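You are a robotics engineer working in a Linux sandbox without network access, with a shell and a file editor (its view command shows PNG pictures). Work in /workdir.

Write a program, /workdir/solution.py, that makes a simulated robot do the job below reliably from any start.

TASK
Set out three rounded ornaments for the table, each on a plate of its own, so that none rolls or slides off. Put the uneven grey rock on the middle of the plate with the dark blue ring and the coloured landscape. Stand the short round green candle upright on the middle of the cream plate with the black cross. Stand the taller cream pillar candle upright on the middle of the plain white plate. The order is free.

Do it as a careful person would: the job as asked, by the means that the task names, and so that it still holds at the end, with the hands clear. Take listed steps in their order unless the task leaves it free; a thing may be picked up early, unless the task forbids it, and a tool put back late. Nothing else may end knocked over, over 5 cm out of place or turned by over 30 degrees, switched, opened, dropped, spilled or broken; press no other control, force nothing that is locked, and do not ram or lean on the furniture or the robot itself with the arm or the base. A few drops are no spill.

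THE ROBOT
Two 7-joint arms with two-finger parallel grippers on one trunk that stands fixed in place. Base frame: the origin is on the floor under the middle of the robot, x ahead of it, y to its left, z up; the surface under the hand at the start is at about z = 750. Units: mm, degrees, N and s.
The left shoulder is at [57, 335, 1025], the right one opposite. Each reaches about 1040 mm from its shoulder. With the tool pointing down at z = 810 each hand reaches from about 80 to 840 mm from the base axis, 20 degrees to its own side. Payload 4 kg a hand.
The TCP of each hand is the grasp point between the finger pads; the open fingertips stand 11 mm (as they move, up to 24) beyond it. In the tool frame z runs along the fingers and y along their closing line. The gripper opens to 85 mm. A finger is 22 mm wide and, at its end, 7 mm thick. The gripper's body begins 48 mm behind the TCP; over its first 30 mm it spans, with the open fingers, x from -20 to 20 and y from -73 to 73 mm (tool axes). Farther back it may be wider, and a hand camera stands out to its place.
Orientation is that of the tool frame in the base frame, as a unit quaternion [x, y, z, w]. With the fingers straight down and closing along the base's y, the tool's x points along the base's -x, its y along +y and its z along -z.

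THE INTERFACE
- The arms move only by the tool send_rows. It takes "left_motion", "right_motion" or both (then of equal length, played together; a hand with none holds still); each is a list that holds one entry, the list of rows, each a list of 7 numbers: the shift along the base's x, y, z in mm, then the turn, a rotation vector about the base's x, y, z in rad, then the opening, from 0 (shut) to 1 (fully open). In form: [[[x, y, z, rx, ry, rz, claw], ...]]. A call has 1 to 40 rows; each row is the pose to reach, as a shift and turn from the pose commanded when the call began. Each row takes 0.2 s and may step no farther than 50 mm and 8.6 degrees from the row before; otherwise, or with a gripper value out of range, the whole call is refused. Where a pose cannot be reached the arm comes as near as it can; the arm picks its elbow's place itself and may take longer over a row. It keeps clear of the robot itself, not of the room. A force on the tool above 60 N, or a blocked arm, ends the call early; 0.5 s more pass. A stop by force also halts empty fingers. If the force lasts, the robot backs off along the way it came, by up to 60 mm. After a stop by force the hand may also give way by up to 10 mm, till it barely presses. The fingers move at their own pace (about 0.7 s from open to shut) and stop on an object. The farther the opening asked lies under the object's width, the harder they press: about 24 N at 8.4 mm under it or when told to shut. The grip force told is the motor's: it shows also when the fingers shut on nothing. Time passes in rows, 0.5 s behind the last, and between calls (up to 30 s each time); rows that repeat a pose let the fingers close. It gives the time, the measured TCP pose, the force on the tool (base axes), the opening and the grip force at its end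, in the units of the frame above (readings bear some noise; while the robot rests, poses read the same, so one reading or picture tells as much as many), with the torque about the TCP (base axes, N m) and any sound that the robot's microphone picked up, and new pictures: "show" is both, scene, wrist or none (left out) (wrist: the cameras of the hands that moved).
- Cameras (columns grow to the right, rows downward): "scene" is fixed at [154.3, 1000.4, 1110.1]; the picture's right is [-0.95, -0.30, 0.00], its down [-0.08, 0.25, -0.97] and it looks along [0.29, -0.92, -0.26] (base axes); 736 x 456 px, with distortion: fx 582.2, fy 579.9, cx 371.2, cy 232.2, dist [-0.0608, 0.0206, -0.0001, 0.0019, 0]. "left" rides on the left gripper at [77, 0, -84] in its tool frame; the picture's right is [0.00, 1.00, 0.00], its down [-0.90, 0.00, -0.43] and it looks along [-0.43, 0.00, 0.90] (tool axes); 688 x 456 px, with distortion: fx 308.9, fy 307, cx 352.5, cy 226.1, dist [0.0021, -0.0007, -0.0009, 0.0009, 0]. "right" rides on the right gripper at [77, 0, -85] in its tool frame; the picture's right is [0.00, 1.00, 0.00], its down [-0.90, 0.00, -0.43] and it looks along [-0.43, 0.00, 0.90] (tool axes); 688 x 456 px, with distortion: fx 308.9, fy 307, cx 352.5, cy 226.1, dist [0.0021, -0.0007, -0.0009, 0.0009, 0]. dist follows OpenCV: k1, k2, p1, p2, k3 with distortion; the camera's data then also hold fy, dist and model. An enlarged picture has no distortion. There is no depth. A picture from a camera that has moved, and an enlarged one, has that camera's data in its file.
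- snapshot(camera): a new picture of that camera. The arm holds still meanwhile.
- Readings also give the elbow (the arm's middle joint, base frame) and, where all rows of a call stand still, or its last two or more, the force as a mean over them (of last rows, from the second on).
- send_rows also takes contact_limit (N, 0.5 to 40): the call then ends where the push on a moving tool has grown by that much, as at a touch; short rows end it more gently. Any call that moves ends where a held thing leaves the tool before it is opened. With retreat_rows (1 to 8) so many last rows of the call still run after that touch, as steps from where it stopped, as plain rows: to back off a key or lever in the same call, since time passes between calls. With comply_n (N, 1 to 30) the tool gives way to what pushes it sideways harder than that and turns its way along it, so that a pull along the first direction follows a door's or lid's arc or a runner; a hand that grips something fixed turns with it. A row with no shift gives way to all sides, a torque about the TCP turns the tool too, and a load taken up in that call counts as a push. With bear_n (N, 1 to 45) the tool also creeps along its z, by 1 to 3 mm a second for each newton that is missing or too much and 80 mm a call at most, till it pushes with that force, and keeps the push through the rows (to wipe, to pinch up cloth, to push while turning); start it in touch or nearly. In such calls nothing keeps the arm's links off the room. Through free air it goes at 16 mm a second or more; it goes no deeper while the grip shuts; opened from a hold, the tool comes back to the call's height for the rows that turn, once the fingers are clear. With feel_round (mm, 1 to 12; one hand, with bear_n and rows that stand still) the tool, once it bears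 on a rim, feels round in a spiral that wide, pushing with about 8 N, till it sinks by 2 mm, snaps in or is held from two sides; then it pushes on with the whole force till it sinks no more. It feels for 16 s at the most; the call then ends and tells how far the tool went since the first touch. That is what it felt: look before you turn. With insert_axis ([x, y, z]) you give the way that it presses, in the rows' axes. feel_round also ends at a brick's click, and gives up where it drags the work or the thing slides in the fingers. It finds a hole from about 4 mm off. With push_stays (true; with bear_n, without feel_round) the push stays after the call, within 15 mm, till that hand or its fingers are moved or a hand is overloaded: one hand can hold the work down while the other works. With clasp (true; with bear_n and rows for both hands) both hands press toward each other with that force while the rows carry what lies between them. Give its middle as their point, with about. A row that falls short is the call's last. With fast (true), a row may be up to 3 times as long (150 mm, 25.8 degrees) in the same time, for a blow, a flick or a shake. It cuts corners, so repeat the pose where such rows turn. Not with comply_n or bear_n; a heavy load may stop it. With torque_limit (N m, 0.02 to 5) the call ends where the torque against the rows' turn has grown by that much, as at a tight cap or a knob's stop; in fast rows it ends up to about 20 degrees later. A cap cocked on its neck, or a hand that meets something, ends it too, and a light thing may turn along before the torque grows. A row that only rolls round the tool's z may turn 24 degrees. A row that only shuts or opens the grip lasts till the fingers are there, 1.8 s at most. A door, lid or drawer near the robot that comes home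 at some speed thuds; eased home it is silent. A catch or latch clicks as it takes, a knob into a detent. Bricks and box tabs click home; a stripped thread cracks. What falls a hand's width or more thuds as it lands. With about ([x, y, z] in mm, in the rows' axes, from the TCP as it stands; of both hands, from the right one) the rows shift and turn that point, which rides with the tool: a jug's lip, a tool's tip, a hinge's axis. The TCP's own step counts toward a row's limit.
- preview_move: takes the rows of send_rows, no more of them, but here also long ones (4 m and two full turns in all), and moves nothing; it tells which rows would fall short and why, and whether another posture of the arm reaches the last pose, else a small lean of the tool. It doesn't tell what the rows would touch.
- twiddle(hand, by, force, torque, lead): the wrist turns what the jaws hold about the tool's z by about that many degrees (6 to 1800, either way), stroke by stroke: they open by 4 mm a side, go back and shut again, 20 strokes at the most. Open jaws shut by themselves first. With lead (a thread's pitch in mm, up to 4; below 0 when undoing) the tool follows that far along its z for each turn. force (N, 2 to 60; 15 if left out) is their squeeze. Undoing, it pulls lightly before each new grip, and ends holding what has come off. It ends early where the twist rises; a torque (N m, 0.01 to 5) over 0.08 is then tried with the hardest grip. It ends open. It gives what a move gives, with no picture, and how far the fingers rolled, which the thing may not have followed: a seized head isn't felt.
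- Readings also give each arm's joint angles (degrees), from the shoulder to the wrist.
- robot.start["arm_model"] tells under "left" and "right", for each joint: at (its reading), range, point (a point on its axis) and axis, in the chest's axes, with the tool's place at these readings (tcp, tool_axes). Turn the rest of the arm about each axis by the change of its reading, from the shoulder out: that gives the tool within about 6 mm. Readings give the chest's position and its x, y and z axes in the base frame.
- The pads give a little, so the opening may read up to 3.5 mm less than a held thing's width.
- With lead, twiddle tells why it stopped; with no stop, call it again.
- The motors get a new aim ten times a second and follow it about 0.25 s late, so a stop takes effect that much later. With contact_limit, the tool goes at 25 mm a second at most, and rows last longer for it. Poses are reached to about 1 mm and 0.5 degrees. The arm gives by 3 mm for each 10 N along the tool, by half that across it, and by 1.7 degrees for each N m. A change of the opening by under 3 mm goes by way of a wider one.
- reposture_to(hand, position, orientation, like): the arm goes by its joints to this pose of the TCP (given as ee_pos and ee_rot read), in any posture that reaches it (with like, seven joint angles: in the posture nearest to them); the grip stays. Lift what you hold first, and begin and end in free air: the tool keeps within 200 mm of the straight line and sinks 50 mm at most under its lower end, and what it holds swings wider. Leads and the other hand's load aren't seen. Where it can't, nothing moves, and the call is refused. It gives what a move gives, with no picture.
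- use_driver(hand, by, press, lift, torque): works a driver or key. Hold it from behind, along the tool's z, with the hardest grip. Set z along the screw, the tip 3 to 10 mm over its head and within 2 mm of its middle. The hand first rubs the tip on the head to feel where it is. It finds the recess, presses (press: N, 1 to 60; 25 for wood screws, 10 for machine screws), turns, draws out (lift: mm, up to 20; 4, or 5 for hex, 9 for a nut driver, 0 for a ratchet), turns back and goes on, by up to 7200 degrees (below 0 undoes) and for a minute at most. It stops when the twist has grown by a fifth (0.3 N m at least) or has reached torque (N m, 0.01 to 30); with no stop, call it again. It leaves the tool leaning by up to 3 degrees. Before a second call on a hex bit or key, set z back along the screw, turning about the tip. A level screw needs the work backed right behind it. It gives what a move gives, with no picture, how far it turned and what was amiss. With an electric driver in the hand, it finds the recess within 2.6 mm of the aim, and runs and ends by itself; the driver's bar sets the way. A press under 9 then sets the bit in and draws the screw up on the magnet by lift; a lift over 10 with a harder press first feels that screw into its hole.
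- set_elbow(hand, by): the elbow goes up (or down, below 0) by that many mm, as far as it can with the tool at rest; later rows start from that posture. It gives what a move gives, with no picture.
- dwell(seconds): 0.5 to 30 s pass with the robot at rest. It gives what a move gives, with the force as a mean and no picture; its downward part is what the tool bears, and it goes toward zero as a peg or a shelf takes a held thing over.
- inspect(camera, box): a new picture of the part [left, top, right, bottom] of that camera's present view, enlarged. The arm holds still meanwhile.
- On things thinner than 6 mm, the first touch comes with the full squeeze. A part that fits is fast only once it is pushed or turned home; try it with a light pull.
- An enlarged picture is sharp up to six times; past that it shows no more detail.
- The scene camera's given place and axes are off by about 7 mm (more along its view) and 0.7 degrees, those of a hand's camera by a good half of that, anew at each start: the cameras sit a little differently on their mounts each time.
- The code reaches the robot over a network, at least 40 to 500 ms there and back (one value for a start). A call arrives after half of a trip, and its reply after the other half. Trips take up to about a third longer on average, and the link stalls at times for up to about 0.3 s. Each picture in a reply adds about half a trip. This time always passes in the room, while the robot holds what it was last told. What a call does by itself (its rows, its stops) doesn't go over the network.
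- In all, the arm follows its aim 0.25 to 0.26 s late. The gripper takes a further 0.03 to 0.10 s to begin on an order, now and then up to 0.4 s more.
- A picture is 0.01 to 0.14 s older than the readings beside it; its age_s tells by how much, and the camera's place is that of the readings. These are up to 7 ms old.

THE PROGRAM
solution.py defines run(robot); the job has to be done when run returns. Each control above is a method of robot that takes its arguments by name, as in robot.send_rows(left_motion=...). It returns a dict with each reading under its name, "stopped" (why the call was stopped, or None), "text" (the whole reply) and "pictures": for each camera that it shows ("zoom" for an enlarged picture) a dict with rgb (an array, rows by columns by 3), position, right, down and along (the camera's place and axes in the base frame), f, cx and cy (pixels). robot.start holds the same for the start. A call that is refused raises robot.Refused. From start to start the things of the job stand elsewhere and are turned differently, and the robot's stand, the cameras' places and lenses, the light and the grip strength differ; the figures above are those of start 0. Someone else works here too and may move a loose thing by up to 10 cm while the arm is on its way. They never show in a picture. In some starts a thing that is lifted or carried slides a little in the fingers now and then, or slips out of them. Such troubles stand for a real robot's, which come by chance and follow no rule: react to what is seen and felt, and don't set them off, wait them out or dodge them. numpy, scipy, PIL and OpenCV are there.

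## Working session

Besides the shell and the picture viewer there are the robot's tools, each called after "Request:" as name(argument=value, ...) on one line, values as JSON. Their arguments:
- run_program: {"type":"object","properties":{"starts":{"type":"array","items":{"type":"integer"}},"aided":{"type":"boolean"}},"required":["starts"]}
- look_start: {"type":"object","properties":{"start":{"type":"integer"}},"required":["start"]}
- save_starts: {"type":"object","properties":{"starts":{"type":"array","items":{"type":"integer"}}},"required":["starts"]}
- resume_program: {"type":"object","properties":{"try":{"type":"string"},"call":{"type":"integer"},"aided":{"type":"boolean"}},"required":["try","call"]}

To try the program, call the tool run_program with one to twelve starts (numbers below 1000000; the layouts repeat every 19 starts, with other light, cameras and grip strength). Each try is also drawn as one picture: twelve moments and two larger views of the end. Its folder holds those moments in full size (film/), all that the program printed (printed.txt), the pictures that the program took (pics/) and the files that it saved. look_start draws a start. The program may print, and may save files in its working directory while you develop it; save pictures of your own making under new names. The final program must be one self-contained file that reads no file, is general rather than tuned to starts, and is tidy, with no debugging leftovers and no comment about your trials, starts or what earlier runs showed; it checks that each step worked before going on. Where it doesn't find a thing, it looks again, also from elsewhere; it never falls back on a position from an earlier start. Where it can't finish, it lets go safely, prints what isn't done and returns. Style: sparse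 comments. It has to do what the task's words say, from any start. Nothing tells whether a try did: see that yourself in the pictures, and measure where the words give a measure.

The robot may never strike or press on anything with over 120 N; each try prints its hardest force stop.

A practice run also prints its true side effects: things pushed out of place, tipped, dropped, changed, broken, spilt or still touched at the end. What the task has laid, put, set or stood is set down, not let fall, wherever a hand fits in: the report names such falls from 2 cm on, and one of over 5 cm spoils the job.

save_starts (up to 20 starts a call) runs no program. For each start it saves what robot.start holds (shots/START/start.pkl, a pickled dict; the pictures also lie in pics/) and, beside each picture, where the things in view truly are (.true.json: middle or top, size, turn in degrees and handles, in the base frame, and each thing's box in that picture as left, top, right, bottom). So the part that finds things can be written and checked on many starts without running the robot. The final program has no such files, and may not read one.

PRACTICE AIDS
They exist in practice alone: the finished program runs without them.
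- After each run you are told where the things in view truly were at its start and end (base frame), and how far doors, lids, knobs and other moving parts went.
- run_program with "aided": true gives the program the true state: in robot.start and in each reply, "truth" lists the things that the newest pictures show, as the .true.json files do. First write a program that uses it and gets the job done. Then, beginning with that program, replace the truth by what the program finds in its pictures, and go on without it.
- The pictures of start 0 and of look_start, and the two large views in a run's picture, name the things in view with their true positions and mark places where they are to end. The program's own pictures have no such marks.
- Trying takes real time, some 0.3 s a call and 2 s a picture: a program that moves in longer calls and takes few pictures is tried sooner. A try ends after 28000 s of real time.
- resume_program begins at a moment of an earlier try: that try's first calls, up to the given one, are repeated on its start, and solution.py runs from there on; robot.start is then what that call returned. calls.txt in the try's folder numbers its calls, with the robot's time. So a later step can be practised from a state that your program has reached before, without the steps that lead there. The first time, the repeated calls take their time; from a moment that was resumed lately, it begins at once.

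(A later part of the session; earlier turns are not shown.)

```bash
cd /workdir; cat > dev/kin.py <<'E'
import pickle,numpy as np
from scipy.spatial.transform import Rotation as Rot
from scipy.optimize import least_squares
d=pickle.load(open('shots/0/start.pkl','rb'))
def fk(m,q):
    R=np.eye(3);t=np.zeros(3);pts=[]
    for a,p,q0,qi in zip(m['axis'],m['point'],m['at'],q):
        a=np.array(a);p=np.array(p)
        pts.append(R@p+t)
        r=Rot.from_rotvec(a/np.linalg.norm(a)*np.radians(qi-q0)).as_matrix()
        t=t+R@(p-r@p);R=R@r
    return R@m['tcp']+t,R@np.array(m['tool_axes']).T,np.array(pts)
if __name__=='__main__':
  np.set_printoptions(precision=2,suppress=True)
  for h in ['left','right']:
    m=d['arm_model'][h]
    for q in ([0,0,0,0,0,0,0],[0,30,0,80,0,70,0],[0,30,0,80,0,70,90],[20,30,0,80,0,70,0]):
        p,R,pts=fk(m,q);print(h,q,p,R[:,0],R[:,2],pts[3],pts[5])
  for s in range(19):
    d=pickle.load(open(f'shots/{s}/start.pkl','rb'))
    o=[]
    for h in ['left','right']:
        R=Rot.from_quat(d[h+'_ee_rot']).as_matrix();c=d['pictures'][h]
        o+=[R.T@(c['position']-d[h+'_ee_pos']),R.T@c['along']]
    print(s,d['left_joint angles'],d['right_joint angles'],*o,d['pictures']['left']['f'])
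E
python3 dev/kin.py
```

```text
left [0, 0, 0, 0, 0, 0, 0] [  60.18  328.6  1044.61] [-1.  0.  0.] [0. 0. 1.] [ 60.01 335.4  420.71] [ 60.03 328.77 735.11]
left [0, 30, 0, 80, 0, 70, 0] [565.64 328.61 -52.71] [ 1. -0. -0.] [-0. -0. -1.] [270.36 335.41 364.34] [565.79 328.79 256.79]
left [0, 30, 0, 80, 0, 70, 90] [565.72 328.7  -52.71] [-0. -1.  0.] [-0. -0. -1.] [270.36 335.41 364.34] [565.79 328.79 256.79]
left [20, 30, 0, 80, 0, 70, 0] [534.67 155.75 -52.71] [ 0.94 -0.34 -0.  ] [-0.  0. -1.] [259.52 263.13 364.34] [534.87 155.87 256.79]
right [0, 0, 0, 0, 0, 0, 0] [  59.92 -328.62 1044.68] [-1.  0. -0.] [-0. -0.  1.] [  59.9  -335.29  420.74] [  59.87 -328.76  735.18]
right [0, 30, 0, 80, 0, 70, 0] [ 565.73 -328.66  -52.6 ] [ 1. -0.  0.] [ 0.  0. -1.] [ 270.28 -335.31  364.42] [ 565.77 -328.82  256.9 ]
right [0, 30, 0, 80, 0, 70, 90] [ 565.71 -328.68  -52.6 ] [0. 1. 0.] [ 0.  0. -1.] [ 270.28 -335.31  364.42] [ 565.77 -328.82  256.9 ]
right [20, 30, 0, 80, 0, 70, 0] [ 534.77 -155.78  -52.6 ] [0.94 0.34 0.  ] [ 0.  0. -1.] [ 259.42 -263.07  364.42] [ 534.87 -155.91  256.9 ]
0 [-31.4, 26.1, -59.5, 89.4, 22.9, 77.7, 149.5] [-24.2, 31.3, -64.0, 79.8, 27.9, 85.8, 141.7] [ 77.3    0.47 -84.1 ] [-0.43  0.    0.9 ] [ 77.23   0.55 -85.65] [-0.43  0.    0.9 ] 308.9
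1 [-5.0, 30.9, -40.1, 79.9, 19.9, 76.4, 144.3] [-36.9, 24.7, 10.0, 85.5, -4.4, 70.1, -132.5] [ 77.1  -0.2 -84.4] [-0.43 -0.    0.9 ] [ 76.8  -0.3 -85.5] [-0.43 -0.    0.9 ] 308.9
2 [-10.4, 24.7, -35.2, 87.4, 14.6, 72.5, 153.3] [-23.7, 33.6, -60.3, 89.1, 30.0, 74.8, 139.4] [ 77.2    0.43 -84.3 ] [-0.43  0.    0.9 ] [ 77.13   0.05 -85.75] [-0.43  0.    0.9 ] 308.9
3 [-27.5, 24.0, -57.3, 79.1, 20.1, 87.5, 151.7] [-35.9, 23.9, 10.8, 83.3, -4.5, 73.3, -132.9] [ 76.2    0.77 -84.4 ] [-0.43 -0.    0.9 ] [ 76.9   0.6 -85.6] [-0.43 -0.    0.9 ] 308.9
4 [-33.6, 31.0, -60.4, 82.0, 26.8, 82.4, 153.4] [-32.4, 5.7, 9.2, 98.3, -0.9, 76.1, -138.2] [ 77.2    0.05 -84.2 ] [-0.43 -0.    0.9 ] [ 76.9  -0.3 -85.4] [-0.43 -0.    0.9 ] 308.9
5 [-3.2, 16.7, -36.8, 86.4, 10.0, 80.3, 145.9] [-48.5, 5.0, 1.1, 95.6, -0.1, 79.4, -130.3] [ 76.8   0.3 -84.5] [-0.43  0.    0.9 ] [ 76.7   0.1 -85.2] [-0.43  0.    0.9 ] 308.9
6 [3.7, 32.7, -33.1, 75.5, 17.6, 76.9, 143.4] [-45.6, 39.5, -87.9, 93.7, 39.6, 85.8, 134.8] [ 76.5   0.2 -84.3] [-0.43 -0.    0.9 ] [ 76.7    0.25 -85.6 ] [-0.43  0.    0.9 ] 308.9
7 [-29.9, 18.7, -50.4, 82.7, 14.4, 85.2, 159.8] [-7.4, 31.3, -45.1, 77.6, 22.0, 79.9, 142.7] [ 76.6  -0.3 -84.3] [-0.43 -0.    0.9 ] [ 76.5  -0.1 -85.7] [-0.43  0.    0.9 ] 308.9
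8 [-11.1, 27.5, -40.1, 86.4, 18.2, 72.7, 148.8] [-34.6, 24.1, 15.6, 83.3, -6.6, 73.5, -129.1] [ 77.   -0.4 -84.1] [-0.43 -0.    0.9 ] [ 77.1  -0.4 -85.7] [-0.43 -0.    0.9 ] 308.9
9 [-1.5, 14.4, -31.7, 86.9, 7.6, 80.9, 149.5] [-26.6, 30.4, -61.7, 86.2, 27.0, 79.4, 143.2] [ 77.3   -0.35 -84.5 ] [-0.43 -0.    0.9 ] [ 77.23  -0.25 -85.65] [-0.43 -0.    0.9 ] 308.9
10 [-12.0, 31.4, -47.5, 83.4, 23.4, 75.4, 142.8] [-38.5, 22.6, 15.4, 77.5, -5.9, 80.7, -126.2] [ 77.1   0.7 -84.2] [-0.43  0.    0.9 ] [ 77.1   0.  -85.3] [-0.43  0.    0.9 ] 308.9
11 [9.2, 18.9, -26.0, 83.2, 8.3, 79.8, 144.6] [-27.4, 29.9, -62.8, 84.8, 26.7, 81.4, 143.7] [ 77.4    0.05 -84.7 ] [-0.43  0.    0.9 ] [ 77.03   0.05 -85.75] [-0.43  0.    0.9 ] 308.9
12 [3.1, 16.9, -29.8, 86.7, 8.5, 78.7, 146.5] [-18.6, 29.8, -54.3, 81.8, 24.1, 80.7, 144.0] [ 76.1   0.  -84.5] [-0.43  0.    0.9 ] [ 76.6   0.4 -85.7] [-0.43  0.    0.9 ] 308.9
13 [4.3, 17.8, -30.8, 82.5, 9.1, 82.1, 145.0] [-41.4, 30.8, -79.3, 83.3, 30.2, 90.2, 144.0] [ 76.6   -0.27 -84.2 ] [-0.43 -0.    0.9 ] [ 76.6   -0.25 -85.6 ] [-0.43 -0.    0.9 ] 308.9
14 [-15.2, 39.0, -61.3, 82.5, 34.2, 78.6, 132.7] [-40.2, 32.9, -80.1, 85.0, 32.4, 88.8, 141.2] [ 76.6  -0.2 -84.5] [-0.43  0.    0.9 ] [ 76.6   -0.25 -85.3 ] [-0.43  0.    0.9 ] 308.9
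15 [-6.7, 22.8, -29.8, 84.3, 11.4, 76.0, 156.1] [-9.4, 17.7, -44.5, 87.8, 12.5, 79.6, 144.0] [ 77.1   0.3 -84.1] [-0.43 -0.    0.9 ] [ 77.2   0.  -85.4] [-0.43  0.    0.9 ] 308.9
16 [-3.1, 28.5, -34.5, 80.1, 16.1, 76.4, 148.1] [28.8, 36.4, 53.1, 78.5, -28.9, 79.1, -155.9] [ 77.1   0.4 -84.4] [-0.43  0.    0.9 ] [ 77.4   0.2 -85.7] [-0.43  0.    0.9 ] 308.9
17 [-1.9, 12.6, -29.7, 87.1, 6.3, 81.9, 151.9] [-28.1, 29.2, -63.0, 83.9, 26.0, 82.6, 144.7] [ 76.5   -0.05 -84.3 ] [-0.43  0.    0.9 ] [ 76.63  -0.15 -85.35] [-0.43  0.    0.9 ] 308.9
18 [-1.0, 31.3, -38.1, 75.0, 19.0, 80.0, 143.8] [-41.2, 38.1, -83.9, 90.8, 38.0, 85.5, 135.5] [ 76.6  -0.3 -84.5] [-0.43  0.    0.9 ] [ 76.3   -0.15 -85.7 ] [-0.43  0.    0.9 ] 308.9
```

```bash
cd /workdir; cat > solution.py <<'E'
import pickle
import numpy as np
from scipy.spatial.transform import Rotation as Rot

TABLE = 750.0
SIDE = {"left": 1, "right": -1}
DOWN = Rot.from_euler("x", 180, degrees=True)


def wrap(a):
    return (a + 180.0) % 360.0 - 180.0


def attitude(yaw, pitch=0.0, roll=0.0):
    yaw, pitch, roll = np.broadcast_arrays(yaw, pitch, roll)
    lean = Rot.from_rotvec(np.stack([roll, -pitch, 0.0 * yaw], -1), degrees=True)
    return Rot.from_rotvec(np.stack([0.0 * yaw, 0.0 * yaw, yaw], -1), degrees=True) * lean * DOWN


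def shoulder(hand):
    return np.array([60.0, 330.0 * SIDE[hand], 1025.0])


def bearing(hand, p):
    d = np.asarray(p)[..., :2] - shoulder(hand)[:2]
    return np.degrees(np.arctan2(d[..., 1], d[..., 0]))


class Rig:
    def __init__(self, robot):
        self.robot = robot
        self.now = robot.start
        self.claw = {h: 1.0 for h in SIDE}
        self.log = []

    def pose(self, hand):
        p = np.array(self.now[hand + "_ee_pos"], float)
        r = Rot.from_quat(self.now[hand + "_ee_rot"]) * DOWN.inv()
        q = r.as_quat()
        yaw = np.degrees(2 * np.arctan2(q[2], q[3]))
        lean = (Rot.from_euler("z", -yaw, degrees=True) * r).as_rotvec(degrees=True)
        guess = bearing(hand, p) - SIDE[hand] * self.now[hand + "_joint angles"][6]
        return np.array([*p, guess + wrap(yaw - guess), -lean[1], lean[0]])

    def move(self, goals, step=35.0, **options):
        begin = {h: self.pose(h) for h in goals}
        need = max(max(np.linalg.norm(g[:3] - begin[h][:3]) / step, np.linalg.norm(g[3:] - begin[h][3:]) / 7.0) for h, g in goals.items())
        n = int(np.ceil(need)) + 2
        speed = np.minimum(np.minimum(np.arange(1, n + 1), np.arange(n, 0, -1)), 3.0)
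        part = np.cumsum(speed) / speed.sum()
        size = 22 if max(np.linalg.norm(g[3:] - begin[h][3:]) for h, g in goals.items()) > 160 else 40
        for i in range(0, n, size):
            rows = {}
            for h, g in goals.items():
                way = begin[h] + np.r_[0, part][i:i + size + 1, None] * (g - begin[h])
                turn = attitude(*way[1:, 3:].T) * attitude(*way[0, 3:]).inv()
                rows[h + "_motion"] = [np.c_[way[1:, :3] - way[0, :3], turn.as_rotvec(), np.full(len(way) - 1, self.claw[h])].tolist()]
            self.now = self.robot.send_rows(**rows, **options)
            if self.now["stopped"]:
                break
        for h, g in goals.items():
            print(h, "goal", g.round(1), "err", (self.pose(h) - g).round(1), "q", self.now[h + "_joint angles"], "F", self.now[h + "_ft_force"], "w", self.now[h + "_gripper_width"], self.now["stopped"], self.now["time"])
        return self.now["stopped"]

    def grip(self, hand, claw):
        self.claw[hand] = claw
        self.now = self.robot.send_rows(**{hand + "_motion": [[[0, 0, 0, 0, 0, 0, claw]] * 3]})
        print(self.now["text"])

    def look(self, cam, tag=""):
        r = self.robot.snapshot(camera=cam)
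        self.log.append((tag, cam, {k: v for k, v in r.items()}))
        for t in r.get("truth", []):
            self.truth[t["name"]] = t
        return r


def run(robot):
    np.set_printoptions(suppress=True)
    rig = Rig(robot)
    rig.truth = {t["name"]: t for t in robot.start["truth"]}
    A = np.array
    try:
        for l, r in [((450, 330, 1130, -90, 15, 0), (450, -330, 1130, -90 * np.sign(-rig.pose("right")[3]), 15, 0)),
                     ((420, 330, 1130, 0, 20, 0), (420, -330, 1130, 0, 20, 0)),
                     ((700, 220, 1130, -10, 30, 0), (700, -300, 1130, 0, 30, 0))]:
            rig.move({"left": A(l, float), "right": A(r, float)})
            rig.look("left", "survey"); rig.look("right", "survey")
        park = {h: A([380, 430 * SIDE[h], 1080, 0, 0, 0], float) for h in SIDE}
        rig.move(park)
        print(robot.preview_move(left_motion=[[[900, 0, -200, 0, 0, 0, 1]]]))
        for name, plate, hand, h in [("grey rock", "painted lake plate", "right", 27), ("green candle", "painted cross plate", "left", 28), ("cream pillar candle", "side plate", "left", 80)]:
            p = A(rig.truth[name]["centre"]); g = A(rig.truth[plate]["centre"])
            far = max(np.linalg.norm((x - shoulder(hand))[:2]) for x in (p, g))
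            tilt = np.degrees(np.arcsin(np.clip((far - 700) / 309, 0, 0.7)))
            az = bearing(hand, p)
            yaw = az
            if name == "grey rock":
                yaw = az + (rig.truth[name]["yaw"] - az + 90) % 180 - 90
            lean = [tilt * np.cos(np.radians(az - yaw)), tilt * np.sin(np.radians(az - yaw))]
            top = A([p[0], p[1], TABLE + h + 130, yaw, *lean])
            rig.move({hand: top + [0, 0, 60, 0, 0, 0]})
            rig.look(hand, "high " + name)
            p = A(rig.truth[name]["centre"]); top[:2] = p[:2]
            rig.move({hand: top - [0, 0, 50, 0, 0, 0]})
            rig.look(hand, "low " + name)
            p = A(rig.truth[name]["centre"]); top[:2] = p[:2]
            rig.move({hand: top - [0, 0, 50, 0, 0, 0]})
            rig.move({hand: top - [0, 0, 130, 0, 0, 0]}, step=10, contact_limit=5)
            rig.look(hand, "at " + name)
            rig.grip(hand, 0.0)
            rig.move({hand: top - [0, 0, 60, 0, 0, 0]}, step=15)
            rig.look(hand, "lifted " + name); print(rig.truth[name])
            over = A([g[0], g[1], TABLE + h + 70, yaw - az + bearing(hand, g), *lean])
            rig.move({hand: over}, step=25)
            rig.look(hand, "over " + name); print(rig.truth[name])
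            g = A(rig.truth[plate]["centre"]); over[:2] = g[:2]
            rig.move({hand: over - [0, 0, 40, 0, 0, 0]}, step=15)
            rig.move({hand: over - [0, 0, 75, 0, 0, 0]}, step=2, contact_limit=3)
            print(rig.now["text"])
            rig.grip(hand, 1.0)
            rig.move({hand: over + [0, 0, 110, 0, 0, 0]}, step=20)
            rig.look(hand, "placed " + name); print(rig.truth[name], rig.truth[plate])
            rig.move({hand: park[hand]})
    finally:
        pickle.dump(rig.log, open("log.pkl", "wb"))
E
```

```text
(no output)
```

Request:
run_program(starts=[0], aided=true)

```text
start 0: the program ran to its end; ended at 106 s after 65 calls; force stops 0; side effects: none; picture: runs/002_start0/film.png
truly, at the start (base frame, mm): grey rock middle [732.0, -332.0, 773.0], turned 64.0 degrees; painted lake plate middle [353.0, -298.0, 759.0], turned -99.0 degrees; green candle middle [529.0, 66.0, 776.0], turned 72.0 degrees; painted cross plate middle [802.0, -93.0, 759.0], turned 178.0 degrees; cream pillar candle middle [360.0, 497.0, 804.0], turned 0.0 degrees; side plate middle [432.0, 298.0, 760.0], turned -111.0 degrees; mug middle [650.0, 400.0, 797.0], turned -160.0 degrees; teaspoon middle [590.0, 530.0, 757.0], turned -10.0 degrees; gas knob middle [698.0, -478.0, 789.0], turned to 0.0 degrees (shut 0.0, open 120.0); mug middle [800.0, 380.0, 797.0], turned 150.0 degrees
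truly, at the end (base frame, mm): grey rock middle [355.0, -298.0, 791.0], turned 85.0 degrees; painted lake plate middle [353.0, -298.0, 759.0], turned -99.0 degrees; green candle middle [527.0, 67.0, 776.0], turned 69.0 degrees; painted cross plate middle [778.0, -44.0, 759.0], turned 176.0 degrees; cream pillar candle middle [361.0, 498.0, 804.0], turned 4.0 degrees; side plate middle [432.0, 298.0, 760.0], turned -111.0 degrees; paper towel middle [521.0, -584.0, 753.0], its own corners [[638.0, -554.0, 752.0], [442.0, -505.0, 760.0], [410.0, -615.0, 751.0], [614.0, -665.0, 751.0]], 93% lying open; smoked plastic grounds cup middle [359.0, -671.0, 778.0], turned 172.0 degrees; black chamber stand middle [538.0, -614.0, 786.0], turned 180.0 degrees; bamboo stirring paddle middle [577.0, -596.0, 772.0], turned 142.0 degrees; black coffee scoop middle [470.0, -680.0, 756.0], turned 142.0 degrees; mug middle [650.0, 400.0, 797.0], turned -160.0 degrees; teaspoon middle [590.0, 530.0, 757.0], turned -10.0 degrees; gas knob middle [698.0, -478.0, 789.0], turned to 0.0 degrees (shut 0.0, open 120.0); butane burner middle [693.0, -515.0, 792.0], turned 171.0 degrees
truly, parts that move: gas knob turns from 0 (shut) to 120 (open) degrees: 0 at the start, 0 to 0 on the way, 0 at the end; igniter button slides from 0 (shut) to 4 (open) mm: -0 at the start, -0 to -0 on the way, -0 at the end
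.9  0.1  0.1 -0.2] q [-28.4, 32.2, -46.4, 115.0, 32.1, 46.1, -31.9] F [-0.2, 0.3, -0.5] w 0.0 None 94.6
left goal [432.  298.  825.   -4.9   0.    0. ] err [ 0.2 -0.2  0.  -0.4  0.1 -0.2] q [-25.1, 35.6, -42.1, 117.0, 36.3, 40.9, -34.9] F [0.2, 0.3, -0.5] w 0.0 None 99.2
time: 99.2
left_ee_pos: [432.2, 297.8, 825.0]
left_ee_rot: [0.999, -0.046, 0.001, 0.002]
left_ft_force: [0.2, 0.3, -0.5]
left_torque: [-0.03, 0.02, -0.03]
left_gripper_width: 0.0
left_grasp_force: 19.3
left_joint angles: [-25.1, 35.6, -42.1, 117.0, 36.3, 40.9, -34.9]
left_elbow: [275.9, 438.9, 1368.9]
right_ee_pos: [380.4, -429.8, 1078.6]
right_ee_rot: [1.0, -0.002, 0.002, 0.0]
right_ft_force: [0.9, -0.1, -0.3]
right_torque: [-0.01, 0.0, -0.02]
right_gripper_width: 85.1
right_grasp_force: 0.0
right_joint angles: [-77.3, 12.3, -71.7, 95.5, 11.8, 80.6, 4.0]
right_elbow: [71.0, -415.5, 1437.9]
left joints allow a turn about the tool's z of: [250.0, -240.0]
chest position: [-0.1, 0.1, 1024.8]
chest axes: [[1.0, 0.0, 0.0], [0.0, 1.0, 0.0], [0.0, 0.0, 1.0]]
time: 101.2
left_ee_pos: [432.3, 297.8, 825.1]
left_ee_rot: [0.999, -0.046, 0.001, 0.002]
left_ft_force: [0.8, 0.3, 0.2]
left_mean force: [-0.01, 0.07, 0.09]
left_torque: [0.01, -0.02, 0.0]
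left_gripper_width: 84.9
left_grasp_force: 0.0
left_joint angles: [-25.1, 35.6, -42.1, 117.0, 36.3, 40.9, -34.9]
left_elbow: [275.9, 438.9, 1368.9]
right_ee_pos: [380.4, -429.8, 1078.6]
right_ee_rot: [1.0, -0.002, 0.002, 0.0]
right_ft_force: [-0.3, -0.2, 0.7]
right_mean force: [0.12, 0.07, 0.03]
right_torque: [-0.04, -0.01, 0.0]
right_gripper_width: 85.1
right_grasp_force: 0.1
right_joint angles: [-77.3, 12.4, -71.7, 95.5, 11.8, 80.6, 4.0]
right_elbow: [71.0, -415.5, 1437.9]
left joints allow a turn about the tool's z of: [250.0, -240.0]
chest position: [-0.1, 0.1, 1024.8]
chest axes: [[1.0, 0.0, 0.0], [0.0, 1.0, 0.0], [0.0, 0.0, 1.0]]
left goal [ 432.   298.  1010.    -4.9    0.     0. ] err [ 0.7  0.6  0.7  0.1 -0.1  0.2] q [-37.6, 19.5, -56.3, 99.2, 17.3, 70.6, -18.2] F [0.0, -0.1, -0.3] w 84.9 None 104.1
{'name': 'cream pillar candle', 'centre': [361.0, 498.0, 804.0], 'size': [72.0, 72.0, 108.0], 'yaw': 4.0, 'tilt': 0, 'foot_top_z': [750.0, 858.0]} {'name': 'side plate', 'centre': [432.0, 298.0, 760.0], 'size': [200.0, 197.0, 20.0], 'yaw': -111.0, 'tilt': 0, 'foot_top_z': [750.0, 770.0]}
left goal [ 380.  430. 1080.    0.    0.    0.] err [-0.3 -0.4 -0.7 -0.   0.1 -0.5] q [-67.3, 8.0, -56.0, 95.4, 6.4, 80.1, 10.4] F [0.8, -0.1, -1.6] w 84.9 None 106.2
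```

```bash
cd /workdir; ls runs/002_start0 runs/002_start0/pics | head -30; grep -E "goal|^\{|width|mean" runs/002_start0/printed.txt | grep -v "^right_\(mean\|grip\)" | cut -c1-260 | sed -n 1,60p
```

```text
runs/002_start0:
calls.txt
film
film.png
log.pkl
pics
printed.txt
solution.py

runs/002_start0/pics:
000_left.json
000_left.png
000_right.json
000_right.png
000_scene.json
000_scene.png
002_left.json
002_left.png
003_right.json
003_right.png
006_left.json
006_left.png
007_right.json
007_right.png
009_left.json
009_left.png
010_right.json
010_right.png
015_right.json
015_right.png
left goal [ 450.  330. 1130.  -90.   15.    0.] err [-0.4  0.7 -0.1  0.2 -0.   0.3] q [-41.6, 14.9, -40.0, 79.3, -5.5, 89.5, 92.5] F [0.1, 0.2, 0.4] w 85.2 None 3.8
right goal [ 450. -330. 1130.   90.   15.    0.] err [ 0.7  0.3 -0.2  0.2  0.2 -0.1] q [-45.1, 16.5, -46.1, 78.8, -3.4, 89.6, 90.4] F [0.2, 0.5, 0.3] w 84.9 None 3.8
left goal [ 420.  330. 1130.    0.   20.    0.] err [-0.6 -0.4 -0.3 -0.2  0.1 -0.2] q [-49.4, -10.2, -38.8, 101.1, -10.9, 67.2, 12.8] F [0.0, -0.5, -0.8] w 85.2 None 7.6
right goal [ 420. -330. 1130.    0.   20.    0.] err [-0.7 -0.2  0.  -0.1 -0.1  0.3] q [-56.6, -11.0, -43.8, 100.8, -12.8, 68.0, 14.7] F [0.2, 0.4, 0.0] w 84.9 None 7.6
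left goal [ 700.  220. 1130.  -10.   30.    0.] err [ 1.1  0.  -0.4  0.3 -0.5  0.1] q [-13.4, 31.8, -44.6, 63.9, 30.4, 63.8, -17.9] F [0.0, 0.1, -0.9] w 85.2 None 10.6
right goal [ 700. -300. 1130.    0.   30.    0.] err [-0.2  1.   0.6  0.1 -0.5 -0.1] q [-21.3, 30.8, -46.7, 66.0, 33.1, 64.1, -22.7] F [0.1, -0.1, -0.6] w 84.9 None 10.6
left goal [ 380.  430. 1080.    0.    0.    0.] err [-1.1 -0.1  1.7 -0.3  0.5 -0.1] q [-60.9, 6.1, -47.4, 95.6, 4.3, 79.9, 13.2] F [0.2, -0.3, -0.2] w 85.2 None 14.2
right goal [ 380. -430. 1080.    0.    0.    0.] err [ 0.3 -1.  -0.2 -0.2  0.3  0. ] q [-66.2, 7.7, -54.6, 95.5, 6.3, 79.9, 10.5] F [0.1, 0.5, 0.3] w 84.9 None 14.2
{'stopped': None, 'text': 'left hand would fall short: row 1 (row 1: joint 4 at its end (1 is at the shoulder); short by 560.0 mm and 0.0 degrees; no clear posture reaches the last pose from here)', 'left hand would fall short': 'row 1 (row 1: joint 4 at its e
right goal [ 732. -332.  967.   64.    0.    0.] err [-0.4  0.8 -0.9  0.3 -0.1 -0.1] q [-8.4, 63.2, -49.5, 24.9, 43.6, 99.5, 53.8] F [0.1, 0.0, -0.4] w 84.9 None 17.4
right goal [ 732. -332.  857.   64.    0.   -0.] err [ 0.  -0.6  0.2 -0.4 -0.1 -0.1] q [-13.5, 67.2, -50.3, 41.1, 45.6, 84.6, 46.6] F [0.3, 0.3, 0.3] w 84.9 None 19.3
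right goal [ 732. -332.  857.   64.    0.   -0.] err [ 0.  -0.2  0.2  0.2  0.2  0.1] q [-13.7, 67.4, -50.6, 40.8, 45.4, 84.7, 47.4] F [0.0, 0.0, 1.4] w 84.9 None 20.6
right goal [ 732. -332.  777.   64.    0.   -0.] err [ 0.2 -0.1  0.2  0.1 -0.2 -0.1] q [-14.6, 72.5, -49.6, 45.9, 48.6, 76.5, 44.4] F [-0.9, 0.3, -0.4] w 84.9 None 24.6
left_mean force: [0.05, 0.17, -0.04]
left_gripper_width: 85.2
right goal [ 732. -332.  847.   64.    0.   -0.] err [-0.2 -1.2 -1.9 -0.2 -0.1 -0.2] q [-13.8, 67.8, -49.9, 42.3, 45.8, 83.0, 46.4] F [0.3, -0.9, -4.0] w 39.2 None 28.3
{'name': 'grey rock', 'centre': [731.0, -334.0, 840.0], 'size': [87.0, 46.0, 47.0], 'yaw': 76.0, 'tilt': 5, 'foot_top_z': [814.0, 865.0]}
right goal [ 353.  -298.   847.    70.4    0.    -0. ] err [ 0.3 -0.7  0.  -0.1 -0.1 -0.3] q [-39.7, 33.3, -63.3, 129.1, 45.4, 44.1, 15.1] F [-0.5, 0.1, -3.7] w 38.9 None 32.5
{'name': 'grey rock', 'centre': [352.0, -299.0, 842.0], 'size': [87.0, 46.0, 47.0], 'yaw': 84.0, 'tilt': 5, 'foot_top_z': [816.0, 867.0]}
right goal [ 353.  -298.   807.    70.4    0.    -0. ] err [-1.   1.   0.1  0.3  0.1  0.1] q [-32.9, 37.4, -54.6, 131.8, 53.9, 37.6, 8.0] F [-0.6, 0.4, -3.0] w 38.9 None 34.3
right goal [ 353.  -298.   772.    70.4    0.    -0. ] err [ 0.7  0.4 25.6  0.3  0.1  0.1] q [-31.4, 38.4, -52.3, 132.0, 56.2, 36.2, 6.3] F [0.4, -0.2, -3.4] w 38.9 stopped in row 8 (right hand): the force on the tool changed by as much as was asked; the comma
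left_gripper_width: 85.2
left_mean force: [0.0, 0.02, 0.07]
left_gripper_width: 85.2
right goal [ 353.  -298.   957.    70.4    0.     0. ] err [-0.8  0.1  0.6 -0.2 -0.2  0.1] q [-57.8, 23.5, -83.0, 118.0, 26.7, 62.0, 32.3] F [0.6, -1.0, 0.0] w 85.1 None 40.8
{'name': 'grey rock', 'centre': [355.0, -298.0, 791.0], 'size': [87.0, 46.0, 47.0], 'yaw': 85.0, 'tilt': 0, 'foot_top_z': [768.0, 815.0]} {'name': 'painted lake plate', 'centre': [353.0, -298.0, 759.0], 'size': [236.0, 236.0, 18.0], 'yaw': -99.0, 'tilt': 0, 'f
right goal [ 380. -430. 1080.    0.    0.    0.] err [ 0.6  0.3 -1.2 -0.2  0.3  0.1] q [-77.4, 12.4, -71.7, 95.4, 11.8, 80.6, 3.9] F [0.0, 0.0, 0.5] w 85.1 None 44.1
left goal [529.   66.  968.  -29.4  29.9   0. ] err [-1.  -0.3  0.2  0.  -0.  -0.2] q [-2.2, 24.0, -42.5, 107.5, 39.4, 28.8, -34.8] F [0.1, -0.3, -0.2] w 85.2 None 47.7
left goal [529.   66.  858.  -29.4  29.9   0. ] err [ 0.4 -0.2 -0.6  0.  -0.  -0.3] q [19.7, 31.1, -12.9, 116.1, 61.8, 7.0, -59.6] F [-0.5, -0.3, 0.1] w 85.2 None 49.5
left goal [529.   66.  858.  -29.4  29.9   0. ] err [ 0.2  0.4  0.9 -0.1  0.   0.6] q [20.8, 30.8, -11.9, 116.1, 62.1, 7.5, -60.0] F [0.7, 0.0, -0.3] w 85.2 None 50.9
left goal [529.   66.  778.  -29.4  29.9   0. ] err [ 0.6  0.3 -1.1  0.1  0.   0. ] q [46.2, 43.0, 24.1, 119.5, 54.1, -18.1, -59.9] F [-0.9, 0.6, -0.8] w 85.2 None 54.8
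left_mean force: [0.12, -0.23, 0.29]
left_gripper_width: 67.3
left goal [529.   66.  848.  -29.4  29.9   0. ] err [ 0.6 -0.3  1.3 -0.   0.1 -0. ] q [20.7, 32.1, -11.8, 116.5, 74.0, 6.3, -71.9] F [0.5, -0.1, 0.4] w 0.0 stopped in row 7 (left hand): the held thing left the tool; the commanded pose is now the measured one 5
{'name': 'green candle', 'centre': [527.0, 67.0, 776.0], 'size': [68.0, 68.0, 52.0], 'yaw': 69.0, 'tilt': 0, 'foot_top_z': [750.0, 802.0]}
left goal [802.  -93.  848.  -29.7  29.9   0. ] err [-0.9 -0.3 -0.7  0.3 -0.  -0.1] q [20.8, 72.9, -41.9, 32.2, 47.7, 53.4, -15.3] F [0.4, 0.4, 0.4] w 0.0 None 62.5
{'name': 'green candle', 'centre': [527.0, 67.0, 776.0], 'size': [68.0, 68.0, 52.0], 'yaw': 69.0, 'tilt': 0, 'foot_top_z': [750.0, 802.0]}
left goal [802.  -93.  808.  -29.7  29.9   0. ] err [ 0.5  0.1  0.  -0.2  0.1 -0. ] q [20.3, 75.3, -40.6, 34.1, 48.0, 49.2, -15.9] F [-0.3, 0.1, -0.6] w 0.0 None 64.2
left goal [802.  -93.  773.  -29.7  29.9   0. ] err [ 0.5  0.5 21.1 -0.2  0.1 -0. ] q [19.9, 76.5, -41.9, 34.6, 50.3, 48.3, -17.0] F [0.7, 0.4, 0.3] w 0.0 stopped in row 11 (left hand): the force on the tool changed by as much as was asked; the commanded pose 
left_gripper_width: 0.0
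left_mean force: [-0.1, -0.12, 0.17]
left_gripper_width: 85.3
left goal [802.  -93.  958.  -29.7  29.9   0. ] err [-1.  -0.6 -0.3 -0.3 -0.  -0. ] q [25.1, 69.7, -43.5, 15.7, 43.9, 68.9, -6.3] F [0.6, -0.2, -0.9] w 85.3 None 71.5
{'name': 'green candle', 'centre': [527.0, 67.0, 776.0], 'size': [68.0, 68.0, 52.0], 'yaw': 69.0, 'tilt': 0, 'foot_top_z': [750.0, 802.0]} {'name': 'painted cross plate', 'centre': [778.0, -44.0, 759.0], 'size': [253.0, 230.0, 18.0], 'yaw': 176.0, 'tilt': 0, '
left goal [ 380.  430. 1080.    0.    0.    0.] err [ 0.1  0.7 -0.6  0.2  0.3  0.3] q [-66.4, 7.5, -55.1, 95.7, 6.6, 79.7, 10.3] F [0.1, 0.5, 0.3] w 85.3 None 76.7
left goal [ 360.   497.  1020.    29.1    0.     0. ] err [ 0.8  0.   0.9 -0.  -0.3  0.1] q [-69.5, 11.6, -48.0, 102.6, 9.2, 70.1, -10.1] F [-0.4, -0.5, 1.0] w 85.3 None 78.6
left goal [360.  497.  910.   29.1   0.    0. ] err [ 0.7 -0.3  0.  -0.  -0.3 -0.1] q [-63.3, 21.2, -43.8, 115.6, 18.9, 50.5, -19.9] F [0.8, 0.7, 0.2] w 85.3 None 80.5
left goal [360.  497.  910.   29.1   0.    0. ] err [-1.3  0.2  0.4 -0.1  0.3 -0.1] q [-63.9, 20.7, -44.0, 116.3, 18.7, 49.7, -19.4] F [0.4, 1.3, -0.5] w 85.3 None 81.8
left goal [360.  497.  830.   29.1   0.    0. ] err [ 0.5 -0.6 -0.8  0.3 -0.3 -0.1] q [-55.4, 30.2, -35.5, 122.0, 29.4, 36.4, -30.0] F [-0.2, 0.3, -0.2] w 85.3 None 85.8
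left_mean force: [-0.32, 0.56, 0.13]
left_gripper_width: 71.7
left goal [360.  497.  900.   29.1   0.    0. ] err [ 0.1  0.  -0.2 -0.3  0.3  0.2] q [-61.9, 21.7, -42.2, 117.1, 19.9, 48.0, -20.7] F [0.0, 0.7, -1.1] w 0.0 stopped in row 7 (left hand): the held thing left the tool; the commanded pose is now the measured one
{'name': 'cream pillar candle', 'centre': [361.0, 498.0, 804.0], 'size': [72.0, 72.0, 108.0], 'yaw': 4.0, 'tilt': 0, 'foot_top_z': [750.0, 858.0]}
left goal [432.  298.  900.   -4.9   0.    0. ] err [ 0.4 -0.2  0.5  0.1 -0.   0.5] q [-30.4, 27.9, -49.0, 111.4, 26.8, 52.7, -27.3] F [0.1, 0.3, 0.0] w 0.0 None 92.7
{'name': 'cream pillar candle', 'centre': [361.0, 498.0, 804.0], 'size': [72.0, 72.0, 108.0], 'yaw': 4.0, 'tilt': 0, 'foot_top_z': [750.0, 858.0]}
left goal [432.  298.  860.   -4.9   0.    0. ] err [-0.9 -0.1 -0.9  0.1  0.1 -0.2] q [-28.4, 32.2, -46.4, 115.0, 32.1, 46.1, -31.9] F [-0.2, 0.3, -0.5] w 0.0 None 94.6
left goal [432.  298.  825.   -4.9   0.    0. ] err [ 0.2 -0.2  0.  -0.4  0.1 -0.2] q [-25.1, 35.6, -42.1, 117.0, 36.3, 40.9, -34.9] F [0.2, 0.3, -0.5] w 0.0 None 99.2
left_gripper_width: 0.0
left_mean force: [-0.01, 0.07, 0.09]
left_gripper_width: 84.9
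```

View /workdir/runs/002_start0/film.png

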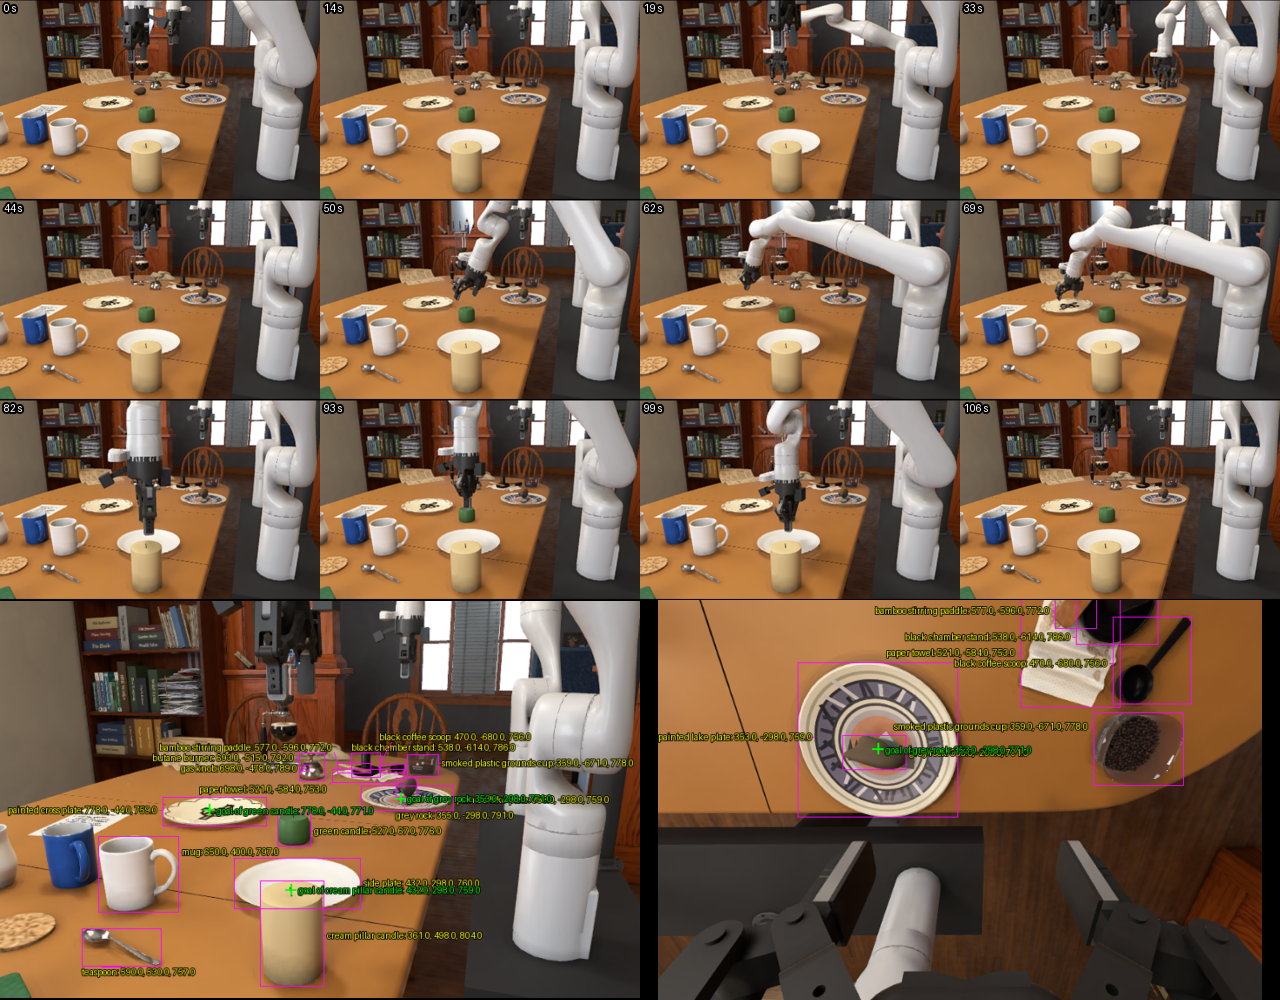

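```bash
cd /workdir; grep -E "grasp_force|^time|mean force|sound|stopped" runs/002_start0/printed.txt | cut -c1-200 | paste -sd' ' | sed 's/time:/\ntime:/g' | cut -c1-330; sed -n 26,45p runs/002_start0/calls.txt | cut -c1-150
cat > dev/sheet.py <<'E'
import pickle,sys,numpy as np,cv2
def sheet(ims,out,cols=3,scale=0.75):
    ims=[cv2.resize(i,None,fx=scale,fy=scale,interpolation=cv2.INTER_AREA) for i in ims]
    h=max(i.shape[0] for i in ims);w=max(i.shape[1] for i in ims)
    ims=[cv2.copyMakeBorder(i,0,h-i.shape[0],0,w-i.shape[1],0) for i in ims]
    while len(ims)%cols: ims.append(ims[0]*0)
    cv2.imwrite(out,np.vstack([np.hstack(ims[i:i+cols]) for i in range(0,len(ims),cols)])[:,:,::-1],[1,90])
def label(im,t):
    im=np.ascontiguousarray(im).copy();cv2.putText(im,t,(5,22),0,0.7,(0,255,255),2);return im
if __name__=='__main__':
    log=pickle.load(open(sys.argv[1],'rb'))
    idx=[int(a) for a in sys.argv[2:]] or range(len(log))
    print([(i,l[0]) for i,l in enumerate(log)])
    sheet([label(log[i][2]['pictures'][log[i][1]]['rgb'],f'{i} {log[i][0]}') for i in idx],'view/s.jpg',4,0.62)
E
python3 dev/sheet.py runs/002_start0/log.pkl 0 1 2 3 4 5 7 8 9 10 13 14 15 19 20 21
```

```text
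{'stopped': None, 'text': 'left hand would fall short: row 1 (row 1: joint 4 at its end (1 is at the shoulder); short by 560.0 mm and 0.0 degrees; no clear posture reaches the last pose from here)', ' 
time: 26.3 left_mean force: [0.05, 0.17, -0.04] left_grasp_force: 0.1 right_mean force: [-0.64, 1.39, 1.65] right_grasp_force: 23.6 right goal [ 353.  -298.   772.    70.4    0.    -0. ] err [ 0.7  0.4 25.6  0.3  0.1  0.1] q [-31.4, 38.4, -52.3, 132.0, 56.2, 36.2, 6.3] F [0.4, -0.2, -3.4] w 38.9 stopped in row 8 (right hand): th
time: 36.4 left_grasp_force: 0.1 right_grasp_force: 22.4 stopped in row 8 (right hand): the force on the tool changed by as much as was asked; the commanded pose now lies on the row's line, as far along as the tool got 
time: 38.2 left_mean force: [0.0, 0.02, 0.07] left_grasp_force: 0.1 right_mean force: [0.03, -0.23, -0.44] right_grasp_force: 0.0 
time: 56.3 left_mean force: [0.12, -0.23, 0.29] left_grasp_force: 23.2 right_mean force: [-0.11, -0.15, 0.2] right_grasp_force: 0.0 left goal [529.   66.  848.  -29.4  29.9   0. ] err [ 0.6 -0.3  1.3 -0.   0.1 -0. ] q [20.7, 32.1, -11.8, 116.5, 74.0, 6.3, -71.9] F [0.5, -0.1, 0.4] w 0.0 stopped in row 7 (left hand): the held thi
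time: 67.0 left_grasp_force: 17.8 right_grasp_force: 0.0 stopped in row 11 (left hand): the force on the tool changed by as much as was asked; the commanded pose now lies on the row's line, as far along as the tool got 
time: 68.8 left_mean force: [-0.1, -0.12, 0.17] left_grasp_force: 0.1 right_mean force: [-0.13, -0.04, 0.06] right_grasp_force: 0.1 
time: 87.5 left_mean force: [-0.32, 0.56, 0.13] left_grasp_force: 24.0 right_mean force: [-0.08, -0.11, -0.05] right_grasp_force: 0.0 left goal [360.  497.  900.   29.1   0.    0. ] err [ 0.1  0.  -0.2 -0.3  0.3  0.2] q [-61.9, 21.7, -42.2, 117.1, 19.9, 48.0, -20.7] F [0.0, 0.7, -1.1] w 0.0 stopped in row 7 (left hand): the held
time: 99.2 left_grasp_force: 19.3 right_grasp_force: 0.0 
time: 101.2 left_mean force: [-0.01, 0.07, 0.09] left_grasp_force: 0.0 right_mean force: [0.12, 0.07, 0.03] right_grasp_force: 0.1
26 38.2 s send_rows
27 40.8 s send_rows
28 40.9 s snapshot
29 44.1 s send_rows
30 47.7 s send_rows
31 47.7 s snapshot
32 49.5 s send_rows
33 49.6 s snapshot
34 50.9 s send_rows
35 54.8 s send_rows
36 54.9 s snapshot
37 56.3 s send_rows
38 58.6 s send_rows
39 58.7 s snapshot
40 62.5 s send_rows
41 62.5 s snapshot
42 64.2 s send_rows
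43 67.0 s send_rows
44 68.8 s send_rows
45 71.5 s send_rows
[(0, 'survey'), (1, 'survey'), (2, 'survey'), (3, 'survey'), (4, 'survey'), (5, 'survey'), (6, 'high grey rock'), (7, 'low grey rock'), (8, 'at grey rock'), (9, 'lifted grey rock'), (10, 'over grey rock'), (11, 'placed grey rock'), (12, 'high green candle'), (13, 'low green candle'), (14, 'at green candle'), (15, 'lifted green candle'), (16, 'over green candle'), (17, 'placed green candle'), (18, 'high cream pillar candle'), (19, 'low cream pillar candle'), (20, 'at cream pillar candle'), (21, 'lifted cream pillar candle'), (22, 'over cream pillar candle'), (23, 'placed cream pillar candle')]
```

View /workdir/view/s.jpg

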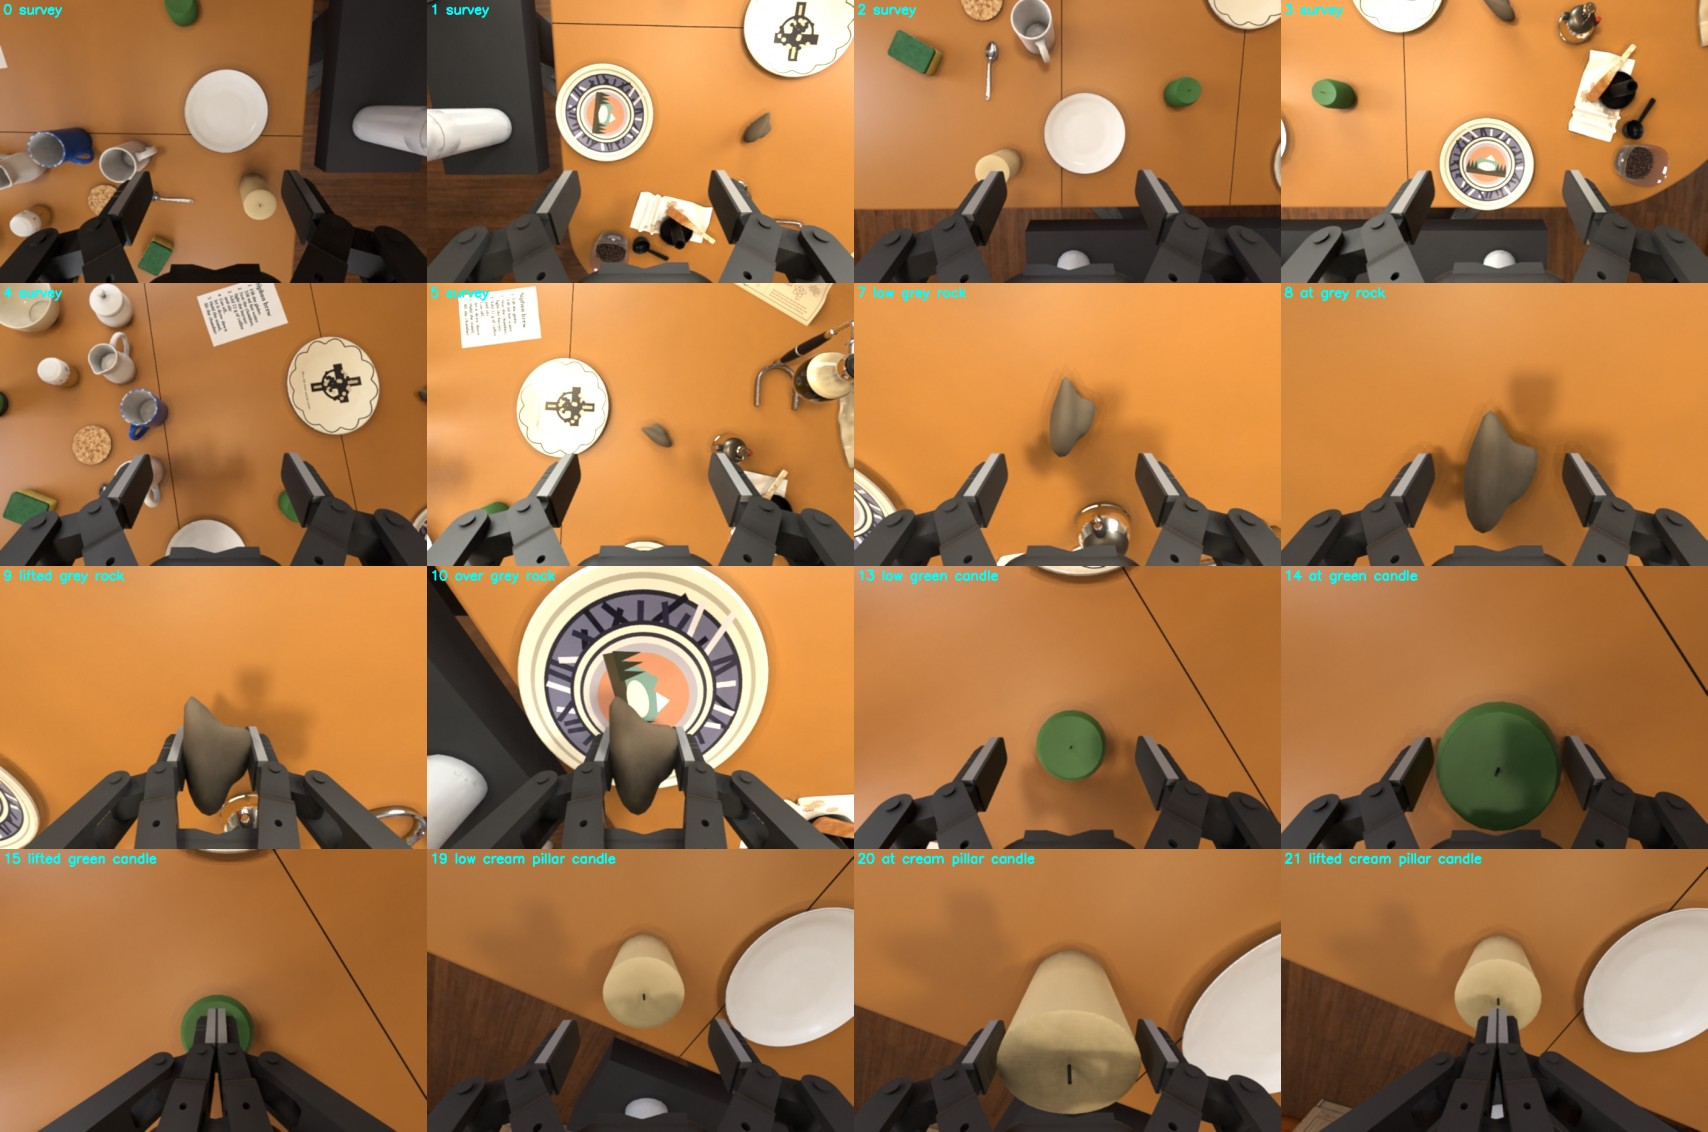

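```bash
cd /workdir; cp solution.py dev/exp1.py; python3 - <<'E'
s=open('solution.py').read()
s=s[:s.index('def run(robot)')]
s=s.replace('''        print(self.now["text"])
''','''        print("grip", claw, self.now[hand + "_gripper_width"], self.now[hand + "_grasp_force"], self.now.get(hand + "_mean force"))
''')
open('dev/lib0.py','w').write(s)
s+='''def run(robot):
    np.set_printoptions(suppress=True)
    rig = Rig(robot)
    rig.truth = {}
    hand = "left"; name = "green candle"
    at = rig.pose(hand)
    for trial, step in enumerate([3, 3, 15, 15]):
        rig.grip(hand, 0.0)
        for dz in ([5, 15, 30, 50, 70] if step == 3 else [70]):
            stop = rig.move({hand: at + [0, 0, dz, 0, 0, 0]}, step=step)
            r = robot.dwell(seconds=0.6)
            rig.look(hand)
            print("   ", r[hand + "_mean force"], r[hand + "_gripper_width"], r[hand + "_grasp_force"], rig.truth[name])
            if stop:
                break
        if stop:
            rig.grip(hand, 1.0)
            at[:2] = rig.truth[name]["centre"][:2]
            rig.move({hand: at + [0, 0, 50, 0, 0, 0]}, step=10)
        rig.move({hand: at}, step=10, contact_limit=4)
        rig.grip(hand, 1.0)
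'''
open('solution.py','w').write(s)
E
```

```text
(no output)
```

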